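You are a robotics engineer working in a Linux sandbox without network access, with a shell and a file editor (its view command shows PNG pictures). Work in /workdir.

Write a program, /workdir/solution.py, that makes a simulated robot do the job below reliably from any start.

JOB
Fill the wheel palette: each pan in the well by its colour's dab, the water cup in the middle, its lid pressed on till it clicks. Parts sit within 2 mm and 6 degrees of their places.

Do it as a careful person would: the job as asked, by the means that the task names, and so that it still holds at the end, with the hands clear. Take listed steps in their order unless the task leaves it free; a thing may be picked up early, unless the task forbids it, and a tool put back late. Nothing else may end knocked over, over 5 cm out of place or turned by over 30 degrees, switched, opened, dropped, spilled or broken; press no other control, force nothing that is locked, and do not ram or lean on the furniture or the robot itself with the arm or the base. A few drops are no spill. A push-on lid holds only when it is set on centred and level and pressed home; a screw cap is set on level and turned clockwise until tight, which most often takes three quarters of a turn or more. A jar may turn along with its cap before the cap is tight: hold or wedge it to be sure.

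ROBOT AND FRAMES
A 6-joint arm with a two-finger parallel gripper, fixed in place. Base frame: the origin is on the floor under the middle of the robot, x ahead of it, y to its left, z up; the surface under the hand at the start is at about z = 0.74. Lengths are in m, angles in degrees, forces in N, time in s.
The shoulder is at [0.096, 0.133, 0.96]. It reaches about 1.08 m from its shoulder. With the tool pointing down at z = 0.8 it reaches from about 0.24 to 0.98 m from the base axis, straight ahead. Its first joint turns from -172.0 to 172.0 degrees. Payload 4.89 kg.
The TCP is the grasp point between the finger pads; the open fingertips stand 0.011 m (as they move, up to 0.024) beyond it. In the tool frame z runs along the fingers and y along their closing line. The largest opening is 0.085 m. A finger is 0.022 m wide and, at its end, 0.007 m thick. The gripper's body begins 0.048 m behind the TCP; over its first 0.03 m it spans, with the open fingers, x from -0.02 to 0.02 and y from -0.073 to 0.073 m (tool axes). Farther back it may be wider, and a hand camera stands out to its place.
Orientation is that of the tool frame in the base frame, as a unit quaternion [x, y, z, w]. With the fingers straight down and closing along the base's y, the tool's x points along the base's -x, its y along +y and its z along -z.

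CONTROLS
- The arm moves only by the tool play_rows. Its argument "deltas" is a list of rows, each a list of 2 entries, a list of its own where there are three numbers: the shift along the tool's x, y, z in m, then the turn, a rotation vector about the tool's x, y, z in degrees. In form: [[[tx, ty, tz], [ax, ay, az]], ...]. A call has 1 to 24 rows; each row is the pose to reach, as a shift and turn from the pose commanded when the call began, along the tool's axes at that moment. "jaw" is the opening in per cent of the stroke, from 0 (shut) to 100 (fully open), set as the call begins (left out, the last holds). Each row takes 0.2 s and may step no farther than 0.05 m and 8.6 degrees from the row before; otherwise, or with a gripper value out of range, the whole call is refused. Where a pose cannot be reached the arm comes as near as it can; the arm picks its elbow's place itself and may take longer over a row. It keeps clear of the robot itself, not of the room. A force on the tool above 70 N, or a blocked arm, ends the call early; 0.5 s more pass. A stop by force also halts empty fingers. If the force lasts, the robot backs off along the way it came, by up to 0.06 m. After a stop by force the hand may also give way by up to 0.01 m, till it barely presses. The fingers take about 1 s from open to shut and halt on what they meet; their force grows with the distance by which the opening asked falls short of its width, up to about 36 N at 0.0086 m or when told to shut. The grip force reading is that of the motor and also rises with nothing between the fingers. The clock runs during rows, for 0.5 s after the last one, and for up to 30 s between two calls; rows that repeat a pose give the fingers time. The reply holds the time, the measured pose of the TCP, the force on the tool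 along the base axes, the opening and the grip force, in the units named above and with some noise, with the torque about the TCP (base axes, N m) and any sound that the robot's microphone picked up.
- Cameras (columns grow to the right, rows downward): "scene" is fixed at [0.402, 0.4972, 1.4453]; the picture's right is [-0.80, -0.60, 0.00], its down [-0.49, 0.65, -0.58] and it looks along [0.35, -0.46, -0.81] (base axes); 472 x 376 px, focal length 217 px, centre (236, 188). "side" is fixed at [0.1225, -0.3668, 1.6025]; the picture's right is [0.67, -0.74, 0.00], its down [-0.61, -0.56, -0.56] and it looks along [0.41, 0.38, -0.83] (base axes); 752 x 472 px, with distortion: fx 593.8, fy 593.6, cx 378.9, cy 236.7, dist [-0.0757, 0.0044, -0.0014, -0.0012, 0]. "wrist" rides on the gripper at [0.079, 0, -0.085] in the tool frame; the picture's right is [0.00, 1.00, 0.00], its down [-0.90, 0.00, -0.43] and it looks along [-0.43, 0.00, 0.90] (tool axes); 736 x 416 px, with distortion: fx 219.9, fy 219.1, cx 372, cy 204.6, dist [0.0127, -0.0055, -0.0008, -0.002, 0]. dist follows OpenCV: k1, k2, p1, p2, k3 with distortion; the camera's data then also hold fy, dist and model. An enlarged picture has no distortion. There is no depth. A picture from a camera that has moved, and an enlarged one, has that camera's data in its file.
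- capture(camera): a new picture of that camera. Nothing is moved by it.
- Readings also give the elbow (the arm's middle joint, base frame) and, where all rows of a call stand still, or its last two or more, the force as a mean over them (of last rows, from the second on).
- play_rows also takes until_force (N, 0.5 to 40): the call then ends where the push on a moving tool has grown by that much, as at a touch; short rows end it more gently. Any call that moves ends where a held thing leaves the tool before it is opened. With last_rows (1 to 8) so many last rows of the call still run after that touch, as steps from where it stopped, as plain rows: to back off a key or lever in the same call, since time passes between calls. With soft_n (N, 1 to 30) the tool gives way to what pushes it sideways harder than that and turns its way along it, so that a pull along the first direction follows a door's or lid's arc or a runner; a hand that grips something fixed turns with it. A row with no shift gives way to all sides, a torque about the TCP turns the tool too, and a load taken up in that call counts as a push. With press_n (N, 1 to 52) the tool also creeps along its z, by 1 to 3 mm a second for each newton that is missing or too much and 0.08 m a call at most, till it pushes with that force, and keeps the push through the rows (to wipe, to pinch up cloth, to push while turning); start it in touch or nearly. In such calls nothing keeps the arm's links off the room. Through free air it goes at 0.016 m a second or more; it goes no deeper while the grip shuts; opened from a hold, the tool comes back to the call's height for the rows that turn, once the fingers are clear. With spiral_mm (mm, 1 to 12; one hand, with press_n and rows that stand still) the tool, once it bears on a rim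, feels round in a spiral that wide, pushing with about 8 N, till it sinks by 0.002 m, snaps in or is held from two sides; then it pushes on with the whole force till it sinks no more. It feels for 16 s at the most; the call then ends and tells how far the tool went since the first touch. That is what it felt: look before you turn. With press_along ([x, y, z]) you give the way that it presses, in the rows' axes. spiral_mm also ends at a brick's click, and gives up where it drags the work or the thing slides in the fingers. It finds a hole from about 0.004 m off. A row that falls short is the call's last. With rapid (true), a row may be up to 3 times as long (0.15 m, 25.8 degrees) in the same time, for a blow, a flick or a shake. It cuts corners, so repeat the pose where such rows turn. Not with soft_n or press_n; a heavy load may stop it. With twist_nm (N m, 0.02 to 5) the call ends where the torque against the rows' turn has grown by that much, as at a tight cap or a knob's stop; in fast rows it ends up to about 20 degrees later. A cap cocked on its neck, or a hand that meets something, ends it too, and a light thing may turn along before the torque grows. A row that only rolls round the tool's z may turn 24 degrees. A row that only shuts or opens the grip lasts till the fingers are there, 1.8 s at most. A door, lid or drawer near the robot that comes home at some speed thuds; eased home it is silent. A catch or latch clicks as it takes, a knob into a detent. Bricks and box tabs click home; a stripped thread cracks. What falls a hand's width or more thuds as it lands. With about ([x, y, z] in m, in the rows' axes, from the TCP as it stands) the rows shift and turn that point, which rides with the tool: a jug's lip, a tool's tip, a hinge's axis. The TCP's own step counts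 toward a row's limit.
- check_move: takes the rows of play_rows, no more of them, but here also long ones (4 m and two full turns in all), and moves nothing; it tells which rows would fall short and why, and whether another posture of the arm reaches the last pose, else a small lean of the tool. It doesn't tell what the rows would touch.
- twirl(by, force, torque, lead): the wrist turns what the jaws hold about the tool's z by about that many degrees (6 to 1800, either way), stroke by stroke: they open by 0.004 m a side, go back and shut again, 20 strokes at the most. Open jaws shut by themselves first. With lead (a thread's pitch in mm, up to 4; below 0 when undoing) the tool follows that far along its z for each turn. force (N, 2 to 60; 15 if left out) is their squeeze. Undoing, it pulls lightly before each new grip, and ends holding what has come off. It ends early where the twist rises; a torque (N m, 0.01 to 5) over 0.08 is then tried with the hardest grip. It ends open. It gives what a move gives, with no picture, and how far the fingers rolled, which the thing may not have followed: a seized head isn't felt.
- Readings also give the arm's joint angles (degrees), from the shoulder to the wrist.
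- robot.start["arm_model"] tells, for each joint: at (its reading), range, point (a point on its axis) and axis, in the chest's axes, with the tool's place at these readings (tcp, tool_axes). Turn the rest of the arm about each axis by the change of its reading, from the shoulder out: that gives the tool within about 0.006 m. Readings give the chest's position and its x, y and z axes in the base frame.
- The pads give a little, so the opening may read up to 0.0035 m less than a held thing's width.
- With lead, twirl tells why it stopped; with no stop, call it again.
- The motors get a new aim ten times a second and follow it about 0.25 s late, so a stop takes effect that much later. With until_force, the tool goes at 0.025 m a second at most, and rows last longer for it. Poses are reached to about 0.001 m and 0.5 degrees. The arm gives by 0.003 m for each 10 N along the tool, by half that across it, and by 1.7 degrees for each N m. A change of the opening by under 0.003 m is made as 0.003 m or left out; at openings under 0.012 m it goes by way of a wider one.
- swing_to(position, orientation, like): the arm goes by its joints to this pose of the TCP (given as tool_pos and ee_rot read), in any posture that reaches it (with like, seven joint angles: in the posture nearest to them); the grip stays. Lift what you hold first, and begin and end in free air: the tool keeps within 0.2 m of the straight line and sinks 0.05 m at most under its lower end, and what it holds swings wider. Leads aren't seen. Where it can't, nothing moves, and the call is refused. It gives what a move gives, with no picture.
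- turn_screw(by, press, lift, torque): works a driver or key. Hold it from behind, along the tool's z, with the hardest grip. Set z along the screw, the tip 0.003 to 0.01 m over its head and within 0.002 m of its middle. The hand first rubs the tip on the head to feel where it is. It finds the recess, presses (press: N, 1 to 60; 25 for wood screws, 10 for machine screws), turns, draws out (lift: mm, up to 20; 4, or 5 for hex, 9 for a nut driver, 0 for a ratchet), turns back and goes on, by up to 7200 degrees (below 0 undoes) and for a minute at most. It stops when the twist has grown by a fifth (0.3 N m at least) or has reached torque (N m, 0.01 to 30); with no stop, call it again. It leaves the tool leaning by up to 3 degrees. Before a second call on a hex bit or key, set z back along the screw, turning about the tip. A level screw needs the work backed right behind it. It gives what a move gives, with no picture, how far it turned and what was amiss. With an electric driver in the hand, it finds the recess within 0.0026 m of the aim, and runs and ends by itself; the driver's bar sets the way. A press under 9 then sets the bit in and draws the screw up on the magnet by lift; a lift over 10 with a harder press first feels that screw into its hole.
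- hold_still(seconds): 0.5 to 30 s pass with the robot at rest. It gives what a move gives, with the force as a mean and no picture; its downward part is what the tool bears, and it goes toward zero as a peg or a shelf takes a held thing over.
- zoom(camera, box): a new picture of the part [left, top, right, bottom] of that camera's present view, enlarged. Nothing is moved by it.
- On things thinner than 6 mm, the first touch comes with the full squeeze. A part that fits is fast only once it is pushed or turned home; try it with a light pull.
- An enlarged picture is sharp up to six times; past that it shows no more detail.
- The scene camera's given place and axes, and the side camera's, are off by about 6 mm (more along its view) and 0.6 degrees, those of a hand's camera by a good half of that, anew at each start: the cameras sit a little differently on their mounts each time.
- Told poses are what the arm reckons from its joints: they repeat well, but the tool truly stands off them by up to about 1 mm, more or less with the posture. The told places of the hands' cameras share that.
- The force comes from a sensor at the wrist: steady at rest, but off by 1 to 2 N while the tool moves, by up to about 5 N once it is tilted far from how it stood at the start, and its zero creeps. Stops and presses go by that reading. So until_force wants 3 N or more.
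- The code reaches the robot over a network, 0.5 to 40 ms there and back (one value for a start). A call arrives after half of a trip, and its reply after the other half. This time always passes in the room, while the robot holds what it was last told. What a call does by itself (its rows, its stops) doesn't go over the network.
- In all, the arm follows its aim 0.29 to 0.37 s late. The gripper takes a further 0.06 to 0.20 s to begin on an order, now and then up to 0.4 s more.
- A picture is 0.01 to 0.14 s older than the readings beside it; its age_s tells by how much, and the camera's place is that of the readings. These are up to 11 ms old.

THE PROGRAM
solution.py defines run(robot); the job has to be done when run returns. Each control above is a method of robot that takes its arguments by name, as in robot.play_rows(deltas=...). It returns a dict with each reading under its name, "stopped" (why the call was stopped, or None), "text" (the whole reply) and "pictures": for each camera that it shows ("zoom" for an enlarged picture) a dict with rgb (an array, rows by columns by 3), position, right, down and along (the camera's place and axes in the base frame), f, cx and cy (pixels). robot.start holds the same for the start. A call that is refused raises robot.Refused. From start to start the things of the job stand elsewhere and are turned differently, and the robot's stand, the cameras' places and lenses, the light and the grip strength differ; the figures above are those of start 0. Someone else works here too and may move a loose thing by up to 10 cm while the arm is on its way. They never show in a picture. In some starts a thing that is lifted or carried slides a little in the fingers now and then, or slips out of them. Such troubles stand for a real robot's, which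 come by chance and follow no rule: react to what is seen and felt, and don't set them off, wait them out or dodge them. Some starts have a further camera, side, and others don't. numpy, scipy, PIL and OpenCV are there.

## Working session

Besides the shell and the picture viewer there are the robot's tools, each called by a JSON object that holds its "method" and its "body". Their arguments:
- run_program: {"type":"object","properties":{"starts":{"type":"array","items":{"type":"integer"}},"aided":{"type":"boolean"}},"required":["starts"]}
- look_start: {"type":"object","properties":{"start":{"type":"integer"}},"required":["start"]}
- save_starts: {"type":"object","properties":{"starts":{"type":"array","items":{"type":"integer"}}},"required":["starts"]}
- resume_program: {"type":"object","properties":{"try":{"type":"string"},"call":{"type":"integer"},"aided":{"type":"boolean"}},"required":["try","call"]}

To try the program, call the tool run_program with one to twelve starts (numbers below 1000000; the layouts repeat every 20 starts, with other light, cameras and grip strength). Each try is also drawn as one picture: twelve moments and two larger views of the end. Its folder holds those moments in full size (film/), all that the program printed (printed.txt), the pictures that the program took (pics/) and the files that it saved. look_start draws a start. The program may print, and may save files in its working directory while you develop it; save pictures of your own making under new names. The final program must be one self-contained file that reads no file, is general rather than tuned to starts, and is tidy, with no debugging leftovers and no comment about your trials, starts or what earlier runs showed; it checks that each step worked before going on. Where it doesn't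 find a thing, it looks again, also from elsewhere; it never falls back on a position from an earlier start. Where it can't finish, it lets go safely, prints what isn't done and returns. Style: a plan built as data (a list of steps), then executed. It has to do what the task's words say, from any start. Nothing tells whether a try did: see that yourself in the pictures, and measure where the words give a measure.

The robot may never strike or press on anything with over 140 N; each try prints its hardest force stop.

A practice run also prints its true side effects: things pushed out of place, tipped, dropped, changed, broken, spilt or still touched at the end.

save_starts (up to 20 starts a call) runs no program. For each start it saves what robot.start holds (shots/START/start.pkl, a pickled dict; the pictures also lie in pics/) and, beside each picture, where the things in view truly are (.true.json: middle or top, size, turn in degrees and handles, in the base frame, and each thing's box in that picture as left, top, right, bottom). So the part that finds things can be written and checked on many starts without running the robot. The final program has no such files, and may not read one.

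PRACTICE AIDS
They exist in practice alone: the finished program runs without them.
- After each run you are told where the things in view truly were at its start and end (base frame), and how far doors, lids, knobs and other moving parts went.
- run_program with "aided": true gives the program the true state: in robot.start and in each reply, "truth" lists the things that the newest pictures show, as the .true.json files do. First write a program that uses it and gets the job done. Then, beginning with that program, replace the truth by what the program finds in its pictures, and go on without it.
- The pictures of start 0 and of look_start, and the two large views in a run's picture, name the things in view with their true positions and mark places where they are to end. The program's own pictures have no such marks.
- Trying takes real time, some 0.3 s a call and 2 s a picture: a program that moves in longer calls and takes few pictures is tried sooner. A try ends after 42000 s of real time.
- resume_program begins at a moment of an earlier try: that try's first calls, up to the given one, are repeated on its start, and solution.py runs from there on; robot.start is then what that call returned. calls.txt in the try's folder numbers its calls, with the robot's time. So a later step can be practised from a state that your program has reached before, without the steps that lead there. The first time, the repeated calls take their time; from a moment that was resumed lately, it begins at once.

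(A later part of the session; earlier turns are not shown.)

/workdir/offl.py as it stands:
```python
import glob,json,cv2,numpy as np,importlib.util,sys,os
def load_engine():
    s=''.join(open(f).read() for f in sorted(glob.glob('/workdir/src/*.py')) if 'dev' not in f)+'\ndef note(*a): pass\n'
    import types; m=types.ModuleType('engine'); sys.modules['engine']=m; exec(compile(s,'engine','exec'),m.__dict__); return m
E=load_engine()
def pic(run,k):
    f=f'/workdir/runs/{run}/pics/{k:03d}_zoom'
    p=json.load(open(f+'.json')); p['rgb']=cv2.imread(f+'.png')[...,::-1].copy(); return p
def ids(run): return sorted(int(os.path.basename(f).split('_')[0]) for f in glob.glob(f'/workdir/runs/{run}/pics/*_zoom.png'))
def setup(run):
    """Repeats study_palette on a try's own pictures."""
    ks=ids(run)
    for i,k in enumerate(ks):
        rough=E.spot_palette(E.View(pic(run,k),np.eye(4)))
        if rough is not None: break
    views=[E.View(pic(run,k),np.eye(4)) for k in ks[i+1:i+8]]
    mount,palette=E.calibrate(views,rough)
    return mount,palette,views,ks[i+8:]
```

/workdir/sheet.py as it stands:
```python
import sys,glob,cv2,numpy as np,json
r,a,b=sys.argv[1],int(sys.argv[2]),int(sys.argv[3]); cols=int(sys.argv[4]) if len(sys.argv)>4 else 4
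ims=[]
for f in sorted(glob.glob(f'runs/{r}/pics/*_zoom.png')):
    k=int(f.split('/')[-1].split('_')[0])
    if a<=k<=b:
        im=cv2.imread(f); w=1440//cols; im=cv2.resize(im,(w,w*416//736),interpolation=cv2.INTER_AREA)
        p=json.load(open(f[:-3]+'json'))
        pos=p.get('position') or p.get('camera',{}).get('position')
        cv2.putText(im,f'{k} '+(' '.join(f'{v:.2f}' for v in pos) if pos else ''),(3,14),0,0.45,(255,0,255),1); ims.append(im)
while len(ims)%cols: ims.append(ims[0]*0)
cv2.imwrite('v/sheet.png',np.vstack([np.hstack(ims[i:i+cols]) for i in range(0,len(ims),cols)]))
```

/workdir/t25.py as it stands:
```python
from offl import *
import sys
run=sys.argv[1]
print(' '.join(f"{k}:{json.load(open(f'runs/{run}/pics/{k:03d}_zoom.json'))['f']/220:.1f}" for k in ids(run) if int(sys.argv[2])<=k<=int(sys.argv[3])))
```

{"method": "run_program", "body": {"starts": [60,61,63,65,68,69,70,72,74,77,78,79]}}

```text
start 60: the program ran to its end; ended at 494 s after 386 calls; force stops 0; side effects: none; picture: runs/032_start60/film.png
truly, at the start (base frame, m): red watercolour pan middle [0.443, 0.013, 0.746], turned -48.0 degrees; orange watercolour pan middle [0.52, -0.291, 0.752], turned 119.0 degrees; yellow watercolour pan middle [0.58, 0.315, 0.754], turned 45.0 degrees; green watercolour pan middle [0.55, -0.123, 0.754], turned -178.0 degrees; teal watercolour pan middle [0.594, 0.231, 0.754], turned 8.0 degrees; blue watercolour pan middle [0.492, 0.282, 0.754], turned 126.0 degrees; purple watercolour pan middle [0.491, -0.146, 0.754], turned -33.0 degrees; pink watercolour pan middle [0.524, 0.231, 0.754], turned 2.0 degrees; brown watercolour pan middle [0.594, 0.171, 0.754], turned -1.0 degrees; water cup middle [0.641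, -0.125, 0.768], turned -108.0 degrees; cup lid middle [0.637, -0.287, 0.753], turned 93.0 degrees; wheel palette middle [0.589, 0.026, 0.754], turned -90.0 degrees; palette project board middle [0.594, 0.026, 0.744], turned -90.0 degrees; palette leaflet middle [0.854, -0.042, 0.873], turned -91.0 degrees
truly, at the end (base frame, m): red watercolour pan middle [0.652, 0.027, 0.762], turned 0.0 degrees; orange watercolour pan middle [0.636, -0.014, 0.762], turned 140.0 degrees; yellow watercolour pan middle [0.6, -0.035, 0.762], turned -80.0 degrees; green watercolour pan middle [0.558, -0.027, 0.762], turned -120.0 degrees; teal watercolour pan middle [0.531, 0.005, 0.762], turned 20.0 degrees; blue watercolour pan middle [0.531, 0.047, 0.762], turned 160.0 degrees; purple watercolour pan middle [0.558, 0.079, 0.762], turned -60.0 degrees; pink watercolour pan middle [0.6, 0.087, 0.762], turned 80.0 degrees; brown watercolour pan middle [0.637, 0.066, 0.762], turned 40.0 degrees; water cup middle [0.59, 0.026, 0.776], turned -106.0 degrees; cup lid middle [0.59, 0.026, 0.792], turned -178.0 degrees; wheel palette middle [0.589, 0.026, 0.754], turned -90.0 degrees; palette project board middle [0.594, 0.026, 0.744], turned -90.0 degrees; palette leaflet middle [0.854, -0.042, 0.873], turned -91.0 degrees
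The palette is filled and the lid is on.

start 61: the program ran to its end; ended at 533 s after 400 calls; force stops 0; side effects: none; picture: runs/032_start61/film.png
truly, at the start (base frame, m): red watercolour pan middle [0.444, 0.015, 0.746], turned 28.0 degrees; orange watercolour pan middle [0.606, -0.283, 0.754], turned 24.0 degrees; yellow watercolour pan middle [0.625, 0.308, 0.754], turned -87.0 degrees; green watercolour pan middle [0.535, -0.132, 0.754], turned -112.0 degrees; teal watercolour pan middle [0.644, 0.231, 0.754], turned 8.0 degrees; blue watercolour pan middle [0.517, 0.315, 0.751], turned -174.0 degrees; purple watercolour pan middle [0.574, -0.179, 0.754], turned -5.0 degrees; pink watercolour pan middle [0.508, 0.223, 0.746], turned -66.0 degrees; brown watercolour pan middle [0.644, 0.171, 0.754], turned -1.0 degrees; water cup middle [0.714, -0.146, 0.768], turned 178.0 degrees; cup lid middle [0.691, -0.259, 0.754], turned 31.0 degrees
truly, at the end (base frame, m): red watercolour pan middle [0.701, 0.026, 0.762], turned 0.0 degrees; orange watercolour pan middle [0.687, -0.014, 0.762], turned -40.0 degrees; yellow watercolour pan middle [0.65, -0.035, 0.762], turned -80.0 degrees; green watercolour pan middle [0.609, -0.027, 0.762], turned -120.0 degrees; teal watercolour pan middle [0.581, 0.005, 0.762], turned 20.0 degrees; blue watercolour pan middle [0.581, 0.047, 0.762], turned 161.0 degrees; purple watercolour pan middle [0.608, 0.08, 0.762], turned -60.0 degrees; pink watercolour pan middle [0.65, 0.088, 0.762], turned 80.0 degrees; brown watercolour pan middle [0.687, 0.066, 0.762], turned 40.0 degrees; water cup middle [0.64, 0.026, 0.776], turned 179.0 degrees; cup lid middle [0.64, 0.026, 0.792], turned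 30.0 degrees; wheel palette middle [0.639, 0.026, 0.754], turned -90.0 degrees; palette project board middle [0.644, 0.026, 0.744], turned -90.0 degrees
The palette is filled and the lid is on.

start 63: the program ran to its end; ended at 495 s after 383 calls; force stops 0; side effects: none; picture: runs/032_start63/film.png
truly, at the start (base frame, m): red watercolour pan middle [0.566, 0.122, 0.754], turned -127.0 degrees; orange watercolour pan middle [0.531, -0.27, 0.754], turned -42.0 degrees; yellow watercolour pan middle [0.648, 0.271, 0.754], turned -4.0 degrees; green watercolour pan middle [0.583, -0.161, 0.754], turned 171.0 degrees; teal watercolour pan middle [0.718, 0.176, 0.754], turned -44.0 degrees; blue watercolour pan middle [0.562, 0.263, 0.754], turned -67.0 degrees; purple watercolour pan middle [0.577, -0.244, 0.754], turned -104.0 degrees; pink watercolour pan middle [0.533, 0.179, 0.754], turned -23.0 degrees; brown watercolour pan middle [0.637, 0.139, 0.754], turned -58.0 degrees; water cup middle [0.752, -0.223, 0.768], turned 130.0 degrees; cup lid middle [0.734, -0.347, 0.751], turned 96.0 degrees; painting cloth middle [0.661, 0.457, 0.76], its own corners [[0.643, 0.454, 0.741], [0.602, 0.376, 0.747], [0.706, 0.427, 0.741], [0.755, 0.563, 0.758]], 29% lying open
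truly, at the end (base frame, m): red watercolour pan middle [0.702, -0.024, 0.762], turned 180.0 degrees; orange watercolour pan middle [0.687, -0.064, 0.762], turned -40.0 degrees; yellow watercolour pan middle [0.65, -0.085, 0.762], turned -80.0 degrees; green watercolour pan middle [0.609, -0.077, 0.762], turned -120.0 degrees; teal watercolour pan middle [0.581, -0.045, 0.762], turned 20.0 degrees; blue watercolour pan middle [0.582, -0.002, 0.762], turned -20.0 degrees; purple watercolour pan middle [0.608, 0.03, 0.762], turned 120.0 degrees; pink watercolour pan middle [0.65, 0.037, 0.762], turned 80.0 degrees; brown watercolour pan middle [0.687, 0.017, 0.762], turned 40.0 degrees; water cup middle [0.64, -0.024, 0.776], turned 127.0 degrees; cup lid middle [0.64, -0.024, 0.792], turned 176.0 degrees; wheel palette middle [0.639, -0.024, 0.754], turned -90.0 degrees; palette project board middle [0.644, -0.024, 0.744], turned -90.0 degrees
The palette is filled and the lid is on.

start 65: the program ran to its end; ended at 525 s after 402 calls; force stops 0; side effects: none; picture: runs/032_start65/film.png
truly, at the start (base frame, m): red watercolour pan middle [0.674, 0.071, 0.754], turned -6.0 degrees; orange watercolour pan middle [0.704, -0.339, 0.754], turned -5.0 degrees; yellow watercolour pan middle [0.812, 0.213, 0.754], turned -175.0 degrees; green watercolour pan middle [0.674, -0.219, 0.754], turned 9.0 degrees; teal watercolour pan middle [0.822, 0.118, 0.754], turned -132.0 degrees; blue watercolour pan middle [0.648, 0.206, 0.754], turned 146.0 degrees; purple watercolour pan middle [0.674, -0.279, 0.754], turned -5.0 degrees; pink watercolour pan middle [0.697, 0.144, 0.754], turned -152.0 degrees; brown watercolour pan middle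 [0.813, 0.065, 0.754], turned -144.0 degrees; water cup middle [0.728, -0.259, 0.768], turned 6.0 degrees; cup lid middle [0.796, -0.374, 0.754], turned 154.0 degrees
truly, at the end (base frame, m): red watercolour pan middle [0.801, -0.074, 0.762], turned 0.0 degrees; orange watercolour pan middle [0.787, -0.114, 0.762], turned -40.0 degrees; yellow watercolour pan middle [0.75, -0.135, 0.762], turned 100.0 degrees; green watercolour pan middle [0.709, -0.127, 0.762], turned 60.0 degrees; teal watercolour pan middle [0.681, -0.095, 0.762], turned -160.0 degrees; blue watercolour pan middle [0.681, -0.053, 0.762], turned 160.0 degrees; purple watercolour pan middle [0.708, -0.02, 0.762], turned -60.0 degrees; pink watercolour pan middle [0.75, -0.013, 0.762], turned -100.0 degrees; brown watercolour pan middle [0.787, -0.034, 0.762], turned -140.0 degrees; water cup middle [0.74, -0.074, 0.776], turned 6.0 degrees; cup lid middle [0.74, -0.074, 0.792], turned 154.0 degrees; wheel palette middle [0.739, -0.074, 0.754], turned -90.0 degrees; palette project board middle [0.744, -0.074, 0.744], turned -90.0 degrees
The palette is filled and the lid is on.

start 68: the program ran to its end; ended at 518 s after 394 calls; force stops 0; side effects: none; picture: runs/032_start68/film.png
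truly, at the start (base frame, m): red watercolour pan middle [0.635, 0.282, 0.754], turned 117.0 degrees; orange watercolour pan middle [0.661, -0.157, 0.754], turned 176.0 degrees; yellow watercolour pan middle [0.721, 0.441, 0.752], turned 108.0 degrees; green watercolour pan middle [0.674, -0.019, 0.754], turned 9.0 degrees; teal watercolour pan middle [0.793, 0.32, 0.754], turned 136.0 degrees; blue watercolour pan middle [0.611, 0.369, 0.751], turned 16.0 degrees; purple watercolour pan middle [0.674, -0.079, 0.754], turned -5.0 degrees; pink watercolour pan middle [0.674, 0.331, 0.754], turned 2.0 degrees; brown watercolour pan middle [0.744, 0.271, 0.754], turned -1.0 degrees; water cup middle [0.742, -0.054, 0.768], turned 45.0 degrees; cup lid middle [0.748, -0.177, 0.754], turned 38.0 degrees; wheel palette middle [0.739, 0.126, 0.754], turned -90.0 degrees; palette project board middle [0.744, 0.126, 0.744], turned -90.0 degrees
truly, at the end (base frame, m): red watercolour pan middle [0.802, 0.126, 0.762], turned -180.0 degrees; orange watercolour pan middle [0.787, 0.086, 0.762], turned 140.0 degrees; yellow watercolour pan middle [0.75, 0.065, 0.762], turned -80.0 degrees; green watercolour pan middle [0.709, 0.073, 0.762], turned 60.0 degrees; teal watercolour pan middle [0.681, 0.105, 0.762], turned -160.0 degrees; blue watercolour pan middle [0.681, 0.148, 0.762], turned 160.0 degrees; purple watercolour pan middle [0.708, 0.18, 0.762], turned -60.0 degrees; pink watercolour pan middle [0.75, 0.187, 0.762], turned 80.0 degrees; brown watercolour pan middle [0.786, 0.166, 0.762], turned 40.0 degrees; water cup middle [0.74, 0.126, 0.776], turned 45.0 degrees; cup lid middle [0.74, 0.126, 0.792], turned 38.0 degrees; wheel palette middle [0.739, 0.126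, 0.754], turned -90.0 degrees; palette project board middle [0.744, 0.126, 0.744], turned -90.0 degrees
The palette is filled and the lid is on.

start 69: the program ran to its end; ended at 526 s after 415 calls; force stops 0; side effects: none; picture: runs/032_start69/film.png
truly, at the start (base frame, m): red watercolour pan middle [0.655, 0.26, 0.754], turned -151.0 degrees; orange watercolour pan middle [0.643, -0.143, 0.754], turned 138.0 degrees; yellow watercolour pan middle [0.833, 0.362, 0.754], turned 28.0 degrees; green watercolour pan middle [0.652, -0.005, 0.754], turned -159.0 degrees; teal watercolour pan middle [0.847, 0.311, 0.754], turned 165.0 degrees; blue watercolour pan middle [0.682, 0.419, 0.754], turned -35.0 degrees; purple watercolour pan middle [0.645, -0.075, 0.754], turned -17.0 degrees; pink watercolour pan middle [0.692, 0.345, 0.754], turned -86.0 degrees; brown watercolour pan middle [0.744, 0.271, 0.754], turned -1.0 degrees; water cup middle [0.832, -0.044, 0.768], turned 101.0 degrees; cup lid middle [0.739, -0.12, 0.754], turned -171.0 degrees; wheel palette middle [0.739, 0.126, 0.754], turned -90.0 degrees; palette project board middle [0.744, 0.126, 0.744], turned -90.0 degrees
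truly, at the end (base frame, m): red watercolour pan middle [0.802, 0.126, 0.762], turned 180.0 degrees; orange watercolour pan middle [0.787, 0.086, 0.762], turned 140.0 degrees; yellow watercolour pan middle [0.75, 0.065, 0.762], turned -80.0 degrees; green watercolour pan middle [0.708, 0.072, 0.762], turned -120.0 degrees; teal watercolour pan middle [0.681, 0.105, 0.762], turned -160.0 degrees; blue watercolour pan middle [0.681, 0.147, 0.762], turned -20.0 degrees; purple watercolour pan middle [0.708, 0.18, 0.762], turned -60.0 degrees; pink watercolour pan middle [0.75, 0.187, 0.762], turned 80.0 degrees; brown watercolour pan middle [0.787, 0.165, 0.762], turned 40.0 degrees; water cup middle [0.74, 0.126, 0.776], turned 103.0 degrees; cup lid middle [0.74, 0.126, 0.792], turned -170.0 degrees; wheel palette middle [0.739, 0.126, 0.754], turned -90.0 degrees; palette project board middle [0.744, 0.126, 0.744], turned -90.0 degrees
Setback in 'put the orange pan in its well': it has been moved.
The palette is filled and the lid is on.

start 70: the program ran to its end; ended at 802 s after 592 calls; force stops 0; side effects: none; picture: runs/032_start70/film.png
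truly, at the start (base frame, m): red watercolour pan middle [0.496, 0.091, 0.746], turned 136.0 degrees; orange watercolour pan middle [0.61, -0.271, 0.754], turned 177.0 degrees; yellow watercolour pan middle [0.727, 0.274, 0.754], turned 42.0 degrees; green watercolour pan middle [0.624, -0.119, 0.754], turned 9.0 degrees; teal watercolour pan middle [0.713, 0.222, 0.754], turned -59.0 degrees; blue watercolour pan middle [0.599, 0.312, 0.754], turned 129.0 degrees; purple watercolour pan middle [0.624, -0.179, 0.754], turned -5.0 degrees; pink watercolour pan middle [0.578, 0.234, 0.754], turned -78.0 degrees; brown watercolour pan middle [0.708, 0.16, 0.754], turned 76.0 degrees; water cup middle [0.75, -0.162, 0.768], turned -22.0 degrees; cup lid middle [0.806, -0.239, 0.754], turned -43.0 degrees; wheel palette middle [0.689, 0.026, 0.754], turned -90.0 degrees; palette project board middle [0.694, 0.026, 0.744], turned -90.0 degrees; palette leaflet middle [0.964, 0.06, 0.873], turned -88.0 degrees
truly, at the end (base frame, m): red watercolour pan middle [0.751, 0.026, 0.762], turned -180.0 degrees; orange watercolour pan middle [0.737, -0.014, 0.762], turned 140.0 degrees; yellow watercolour pan middle [0.7, -0.035, 0.762], turned -80.0 degrees; green watercolour pan middle [0.659, -0.027, 0.762], turned 60.0 degrees; teal watercolour pan middle [0.631, 0.005, 0.762], turned 20.0 degrees; blue watercolour pan middle [0.631, 0.047, 0.762], turned 160.0 degrees; purple watercolour pan middle [0.658, 0.08, 0.762], turned -60.0 degrees; pink watercolour pan middle [0.7, 0.088, 0.762], turned 81.0 degrees; brown watercolour pan middle [0.736, 0.066, 0.762], turned 40.0 degrees; water cup middle [0.69, 0.026, 0.776], turned -22.0 degrees; cup lid middle [0.69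, 0.026, 0.792], turned -44.0 degrees; wheel palette middle [0.689, 0.026, 0.754], turned -90.0 degrees; palette project board middle [0.694, 0.026, 0.744], turned -90.0 degrees
Setback in 'put the orange pan in its well': it isn't between the fingers.
Setback in 'put the orange pan in its well': the fingers met something.
Setback in 'put the orange pan in its well': it isn't between the fingers.
The palette is filled and the lid is on.

start 72: the program ran to its end; ended at 694 s after 497 calls; force stops 0; side effects: none; picture: runs/032_start72/film.png
truly, at the start (base frame, m): red watercolour pan middle [0.624, 0.092, 0.754], turned -125.0 degrees; orange watercolour pan middle [0.612, -0.396, 0.746], turned -174.0 degrees; yellow watercolour pan middle [0.662, 0.231, 0.754], turned 77.0 degrees; green watercolour pan middle [0.594, -0.214, 0.754], turned -90.0 degrees; teal watercolour pan middle [0.685, 0.145, 0.754], turned 102.0 degrees; blue watercolour pan middle [0.572, 0.245, 0.75], turned -170.0 degrees; purple watercolour pan middle [0.621, -0.269, 0.754], turned 92.0 degrees; pink watercolour pan middle [0.617, 0.171, 0.754], turned 176.0 degrees; brown watercolour pan middle [0.81, 0.101, 0.754], turned -13.0 degrees; water cup middle [0.692, -0.22, 0.768], turned 103.0 degrees; cup lid middle [0.774, -0.31, 0.754], turned 60.0 degrees; wheel palette middle [0.689, -0.074, 0.754], turned -90.0 degrees; palette project board middle [0.694, -0.074, 0.744], turned -90.0 degrees
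truly, at the end (base frame, m): red watercolour pan middle [0.751, -0.074, 0.762], turned -180.0 degrees; orange watercolour pan middle [0.737, -0.113, 0.762], turned -40.0 degrees; yellow watercolour pan middle [0.7, -0.135, 0.762], turned 100.0 degrees; green watercolour pan middle [0.659, -0.128, 0.762], turned -120.0 degrees; teal watercolour pan middle [0.631, -0.095, 0.762], turned -160.0 degrees; blue watercolour pan middle [0.631, -0.053, 0.762], turned 160.0 degrees; purple watercolour pan middle [0.658, -0.021, 0.762], turned 120.0 degrees; pink watercolour pan middle [0.7, -0.013, 0.762], turned -100.0 degrees; brown watercolour pan middle [0.737, -0.034, 0.762], turned 40.0 degrees; water cup middle [0.69, -0.074, 0.776], turned 103.0 degrees; cup lid middle [0.69, -0.074, 0.792], turned 59.0 degrees; wheel palette middle [0.689, -0.074, 0.754], turned -90.0 degrees; palette project board middle [0.694, -0.074, 0.744], turned -90.0 degrees
Setback in 'put the yellow pan in its well': it isn't between the fingers.
Setback in 'put the brown pan in its well': it has slid in the fingers.
The palette is filled and the lid is on.

start 74: the program ran to its end; ended at 513 s after 387 calls; force stops 0; side effects: none; picture: runs/032_start74/film.png
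truly, at the start (base frame, m): red watercolour pan middle [0.5, 0.092, 0.746], turned -99.0 degrees; orange watercolour pan middle [0.658, -0.211, 0.754], turned -57.0 degrees; yellow watercolour pan middle [0.732, 0.346, 0.754], turned 136.0 degrees; green watercolour pan middle [0.66, -0.057, 0.754], turned 5.0 degrees; teal watercolour pan middle [0.712, 0.292, 0.754], turned -165.0 degrees; blue watercolour pan middle [0.595, 0.335, 0.754], turned -102.0 degrees; purple watercolour pan middle [0.626, -0.144, 0.754], turned 141.0 degrees; pink watercolour pan middle [0.649, 0.279, 0.754], turned 170.0 degrees; brown watercolour pan middle [0.694, 0.221, 0.754], turned -1.0 degrees; water cup middle [0.745, -0.1, 0.768], turned 104.0 degrees; cup lid middle [0.804, -0.21, 0.754], turned -1.0 degrees; wheel palette middle [0.689, 0.076, 0.754], turned -90.0 degrees
truly, at the end (base frame, m): red watercolour pan middle [0.752, 0.076, 0.762], turned -180.0 degrees; orange watercolour pan middle [0.737, 0.036, 0.762], turned -40.0 degrees; yellow watercolour pan middle [0.7, 0.015, 0.762], turned 100.0 degrees; green watercolour pan middle [0.658, 0.023, 0.762], turned 60.0 degrees; teal watercolour pan middle [0.631, 0.055, 0.762], turned -160.0 degrees; blue watercolour pan middle [0.631, 0.097, 0.762], turned 160.0 degrees; purple watercolour pan middle [0.658, 0.129, 0.762], turned 120.0 degrees; pink watercolour pan middle [0.7, 0.137, 0.762], turned -100.0 degrees; brown watercolour pan middle [0.737, 0.116, 0.762], turned 41.0 degrees; water cup middle [0.69, 0.076, 0.776], turned 102.0 degrees; cup lid middle [0.69, 0.076, 0.792], turned 0.0 degrees; wheel palette middle [0.689, 0.076, 0.754], turned -90.0 degrees; palette project board middle [0.694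, 0.076, 0.744], turned -90.0 degrees
The palette is filled and the lid is on.

start 77: the program ran to its end; ended at 516 s after 392 calls; force stops 0; side effects: none; picture: runs/032_start77/film.png
truly, at the start (base frame, m): red watercolour pan middle [0.528, 0.176, 0.754], turned 146.0 degrees; orange watercolour pan middle [0.538, -0.278, 0.754], turned 37.0 degrees; yellow watercolour pan middle [0.727, 0.27, 0.754], turned -105.0 degrees; green watercolour pan middle [0.536, -0.17, 0.754], turned -104.0 degrees; teal watercolour pan middle [0.627, 0.221, 0.754], turned -122.0 degrees; blue watercolour pan middle [0.573, 0.315, 0.754], turned 178.0 degrees; purple watercolour pan middle [0.61, -0.19, 0.754], turned -136.0 degrees; pink watercolour pan middle [0.53, 0.226, 0.754], turned -22.0 degrees; brown watercolour pan middle [0.704, 0.199, 0.754], turned 34.0 degrees; water cup middle [0.754, -0.16, 0.768], turned -177.0 degrees; cup lid middle [0.702, -0.279, 0.754], turned -127.0 degrees; painting cloth middle [0.661, 0.507, 0.76], its own corners [[0.643, 0.504, 0.741], [0.602, 0.426, 0.747], [0.706, 0.477, 0.741], [0.756, 0.613, 0.758]], 29% lying open
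truly, at the end (base frame, m): red watercolour pan middle [0.701, 0.026, 0.762], turned 180.0 degrees; orange watercolour pan middle [0.687, -0.014, 0.762], turned -40.0 degrees; yellow watercolour pan middle [0.65, -0.035, 0.762], turned 100.0 degrees; green watercolour pan middle [0.608, -0.028, 0.762], turned -120.0 degrees; teal watercolour pan middle [0.581, 0.005, 0.762], turned -160.0 degrees; blue watercolour pan middle [0.581, 0.047, 0.762], turned 160.0 degrees; purple watercolour pan middle [0.608, 0.079, 0.762], turned 120.0 degrees; pink watercolour pan middle [0.65, 0.087, 0.762], turned 80.0 degrees; brown watercolour pan middle [0.687, 0.066, 0.762], turned 40.0 degrees; water cup middle [0.64, 0.026, 0.776], turned -178.0 degrees; cup lid middle [0.64, 0.026, 0.792], turned -127.0 degrees; wheel palette middle [0.639, 0.026, 0.754], turned -90.0 degrees; palette project board middle [0.644, 0.026, 0.744], turned -90.0 degrees; palette leaflet middle [0.889, 0.001, 0.873], turned -90.0 degrees
The palette is filled and the lid is on.

start 78: the program ran to its end; ended at 527 s after 401 calls; force stops 0; side effects: none; picture: runs/032_start78/film.png
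truly, at the start (base frame, m): red watercolour pan middle [0.696, 0.109, 0.754], turned -160.0 degrees; orange watercolour pan middle [0.77, -0.332, 0.754], turned -55.0 degrees; yellow watercolour pan middle [0.856, 0.219, 0.754], turned -79.0 degrees; green watercolour pan middle [0.686, -0.182, 0.754], turned -131.0 degrees; teal watercolour pan middle [0.822, 0.159, 0.754], turned -104.0 degrees; blue watercolour pan middle [0.689, 0.265, 0.754], turned 68.0 degrees; purple watercolour pan middle [0.681, -0.231, 0.754], turned 18.0 degrees; pink watercolour pan middle [0.724, 0.181, 0.754], turned 2.0 degrees; brown watercolour pan middle [0.88, 0.113, 0.754], turned -31.0 degrees; water cup middle [0.865, -0.211, 0.768], turned 81.0 degrees; cup lid middle [0.876, -0.349, 0.751], turned 84.0 degrees
truly, at the end (base frame, m): red watercolour pan middle [0.852, -0.024, 0.762], turned 180.0 degrees; orange watercolour pan middle [0.837, -0.064, 0.762], turned -40.0 degrees; yellow watercolour pan middle [0.8, -0.085, 0.762], turned -80.0 degrees; green watercolour pan middle [0.759, -0.078, 0.762], turned -120.0 degrees; teal watercolour pan middle [0.731, -0.045, 0.762], turned -160.0 degrees; blue watercolour pan middle [0.731, -0.003, 0.762], turned -20.0 degrees; purple watercolour pan middle [0.758, 0.029, 0.762], turned -60.0 degrees; pink watercolour pan middle [0.8, 0.037, 0.762], turned 80.0 degrees; brown watercolour pan middle [0.837, 0.016, 0.762], turned 40.0 degrees; water cup middle [0.79, -0.024, 0.776], turned 79.0 degrees; cup lid middle [0.79, -0.024, 0.792], turned 154.0 degrees; wheel palette middle [0.789, -0.024, 0.754], turned -90.0 degrees; palette project board middle [0.794, -0.024, 0.744], turned -90.0 degrees
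The palette is filled and the lid is on.

start 79: the program ran to its end; ended at 510 s after 398 calls; force stops 0; side effects: none; picture: runs/032_start79/film.png
truly, at the start (base frame, m): red watercolour pan middle [0.436, 0.221, 0.746], turned 78.0 degrees; orange watercolour pan middle [0.599, -0.216, 0.754], turned 94.0 degrees; yellow watercolour pan middle [0.664, 0.385, 0.754], turned -90.0 degrees; green watercolour pan middle [0.574, -0.069, 0.754], turned 9.0 degrees; teal watercolour pan middle [0.644, 0.281, 0.754], turned 8.0 degrees; blue watercolour pan middle [0.52, 0.324, 0.753], turned -27.0 degrees; purple watercolour pan middle [0.574, -0.129, 0.754], turned -5.0 degrees; pink watercolour pan middle [0.574, 0.281, 0.754], turned 2.0 degrees; brown watercolour pan middle [0.644, 0.221, 0.754], turned -1.0 degrees; water cup middle [0.691, -0.081, 0.768], turned 83.0 degrees; cup lid middle [0.654, -0.227, 0.754], turned 6.0 degrees; painting cloth middle [0.661, 0.557, 0.76], its own corners [[0.643, 0.554, 0.741], [0.602, 0.476, 0.747], [0.706, 0.527, 0.741], [0.756, 0.663, 0.758]], 29% lying open
truly, at the end (base frame, m): red watercolour pan middle [0.701, 0.076, 0.762], turned 0.0 degrees; orange watercolour pan middle [0.687, 0.035, 0.762], turned 140.0 degrees; yellow watercolour pan middle [0.65, 0.014, 0.762], turned -80.0 degrees; green watercolour pan middle [0.608, 0.022, 0.762], turned 60.0 degrees; teal watercolour pan middle [0.581, 0.054, 0.762], turned 20.0 degrees; blue watercolour pan middle [0.581, 0.097, 0.762], turned 160.0 degrees; purple watercolour pan middle [0.608, 0.129, 0.762], turned -60.0 degrees; pink watercolour pan middle [0.65, 0.137, 0.762], turned 80.0 degrees; brown watercolour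 pan middle [0.687, 0.116, 0.762], turned 40.0 degrees; water cup middle [0.64, 0.076, 0.776], turned 83.0 degrees; cup lid middle [0.64, 0.076, 0.792], turned 6.0 degrees; wheel palette middle [0.639, 0.076, 0.754], turned -90.0 degrees; palette project board middle [0.644, 0.076, 0.744], turned -90.0 degrees
The palette is filled and the lid is on.
```

View /workdir/runs/032_start70/film.png

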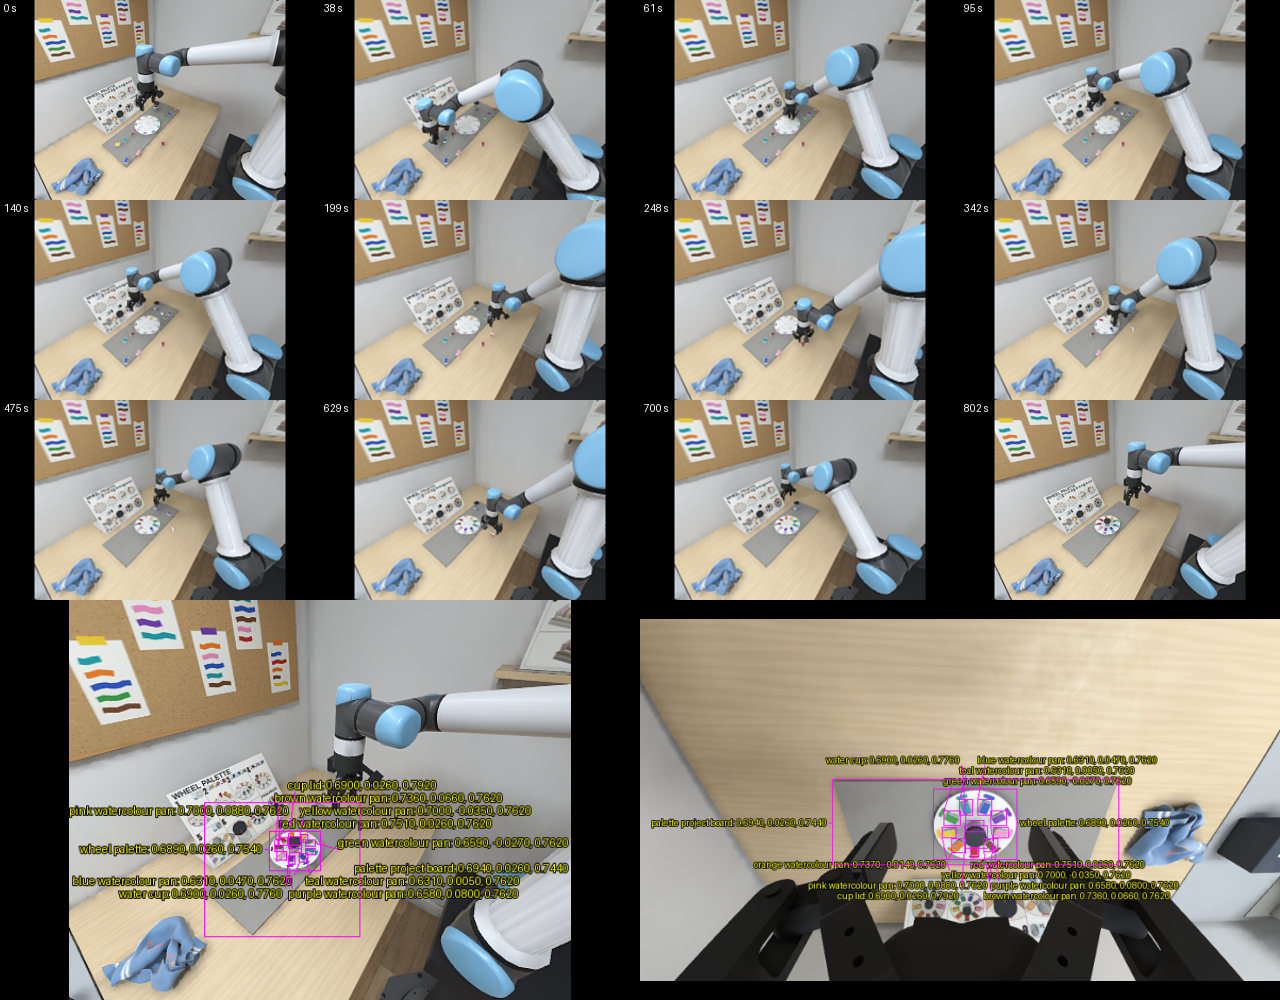

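```bash
cd /workdir && python t25.py 032_start70 55 300; python sheet.py 032_start70 62 190 7
```

```text
56:3.4 59:3.4 61:3.4 64:3.4 66:3.4 68:3.4 69:1.4 73:3.0 78:5.0 85:1.8 88:1.8 90:1.8 92:1.8 95:3.4 97:3.4 99:3.4 100:1.4 103:1.8 105:1.8 107:1.8 110:3.4 112:3.4 114:3.4 115:1.4 116:1.4 125:1.8 128:1.8 130:1.8 132:1.8 134:1.8 137:1.8 139:3.4 141:3.4 143:3.4 144:1.4 145:1.4 165:3.4 167:3.4 170:3.4 171:1.4 173:2.6 174:1.4 192:1.8 194:1.8 196:1.8 198:1.8 200:3.4 202:3.4 204:3.4 205:1.4 209:3.0 213:5.0 216:1.5 217:5.0 227:3.4 229:3.4 232:3.4 234:3.4 236:3.4 238:3.4 239:1.4 242:3.0 246:5.0 250:1.5 251:5.0 266:3.4 268:3.4 270:3.4 272:3.4 275:3.4 277:3.4 278:1.4 281:3.0 285:5.0 288:1.5 289:5.0 297:5.0
```

View /workdir/v/sheet.png

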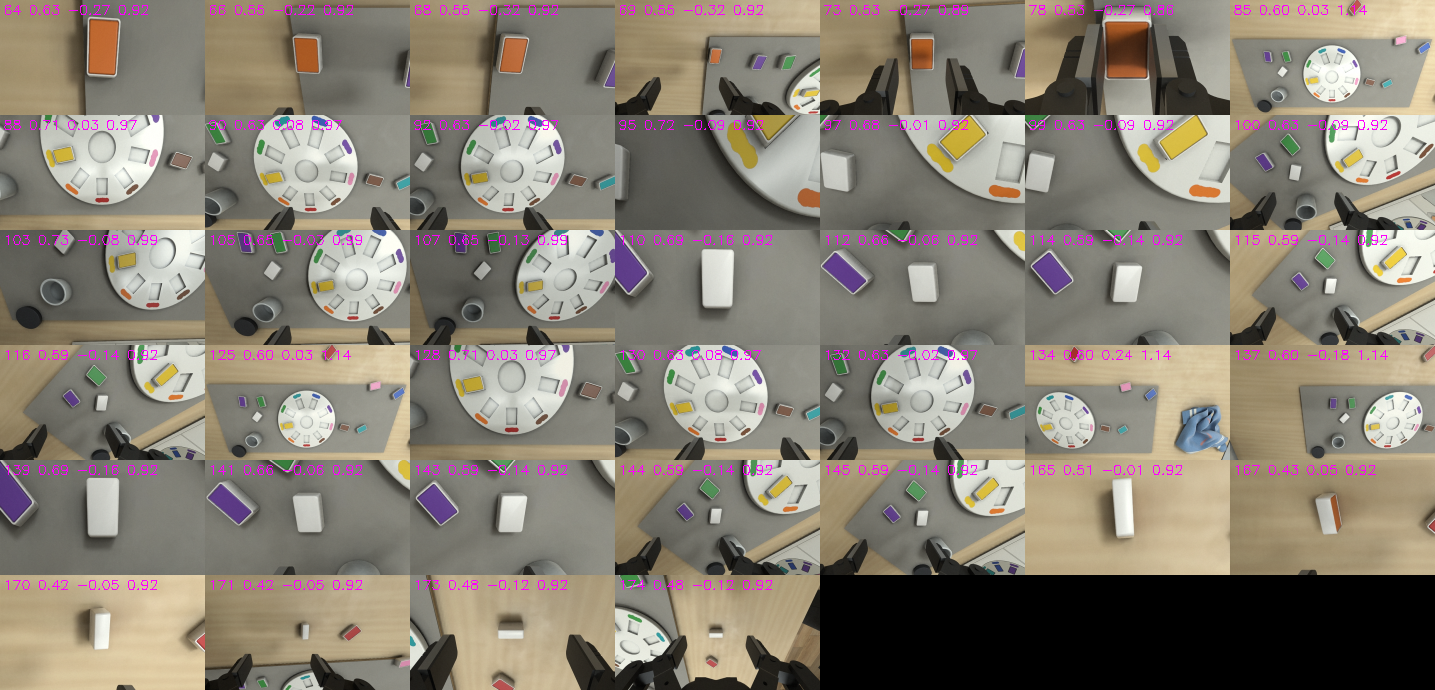

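```bash
cd /workdir && cmp solution.py old/final_b.py && echo same && wc -l solution.py && grep -n "open(\|truth\|pickle\|imwrite\|\.save(" solution.py | head; grep -n -i "start [0-9]\|trial\|earlier run\|run 0" solution.py | head; sed -n 1,60p solution.py
```

```text
same
1480 solution.py
"""Fills the wheel palette: nine pans by their dabs, the water cup in the middle, its lid on.

Everything is found with the wrist camera, which is first calibrated on the palette itself.
A pose is a 4 x 4 matrix in the base frame; a thing's origin is the middle of its top.
"""
from collections import Counter
from contextlib import suppress
from copy import copy
from dataclasses import dataclass
from itertools import product
from typing import Callable

import cv2
import numpy as np
from numpy.linalg import inv, norm
from scipy.ndimage import gaussian_filter1d
from scipy.optimize import least_squares, linear_sum_assignment
from scipy.spatial.transform import Rotation

MM = 0.001
DEG = np.pi / 180
AHEAD, LEFT, UP = np.eye(3)
DOWNWARD = np.diag([-1.0, 1.0, -1.0, 1.0])

TABLE_Z = 0.74
BOARD_SIZE = (240 * MM, 620 * MM, 8 * MM)
PALETTE_RADIUS, PALETTE_HEIGHT = 97 * MM, 12 * MM
PALETTE_Z = TABLE_Z + BOARD_SIZE[2] + PALETTE_HEIGHT
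WELL_SIZE, WELL_DEPTH = (31.7 * MM, 20.7 * MM), 4 * MM
WELL_CIRCLE, DAB_CIRCLE, MIDDLE_WELL_RADIUS = 62 * MM, 88 * MM, 22.5 * MM

PAINTS = {"yellow": (225, 185, 45), "orange": (215, 105, 35), "red": (190, 40, 40),
          "blue": (65, 90, 180), "teal": (45, 150, 155), "green": (60, 140, 60),
          "brown": (125, 80, 55), "pink": (235, 140, 180), "purple": (120, 75, 170)}
CLIPPED = 248


class Setback(Exception):
    """An attempt didn't work; the step may be tried again."""


# ---------------------------------------------------------------- geometry

def frame(position=(0, 0, 0), turn=(0, 0, 0)):
    """A 4 x 4 pose from a position and a rotation vector in radians."""
    pose = np.eye(4)
    pose[:3, :3] = cv2.Rodrigues(np.array(turn, float))[0]
    pose[:3, 3] = position
    return pose


def spin(degrees, axis=UP):
    return frame(turn=np.radians(degrees) * np.asarray(axis, float))


def raised(pose, height):
    return frame(height * UP) @ pose


def twist(pose):
```

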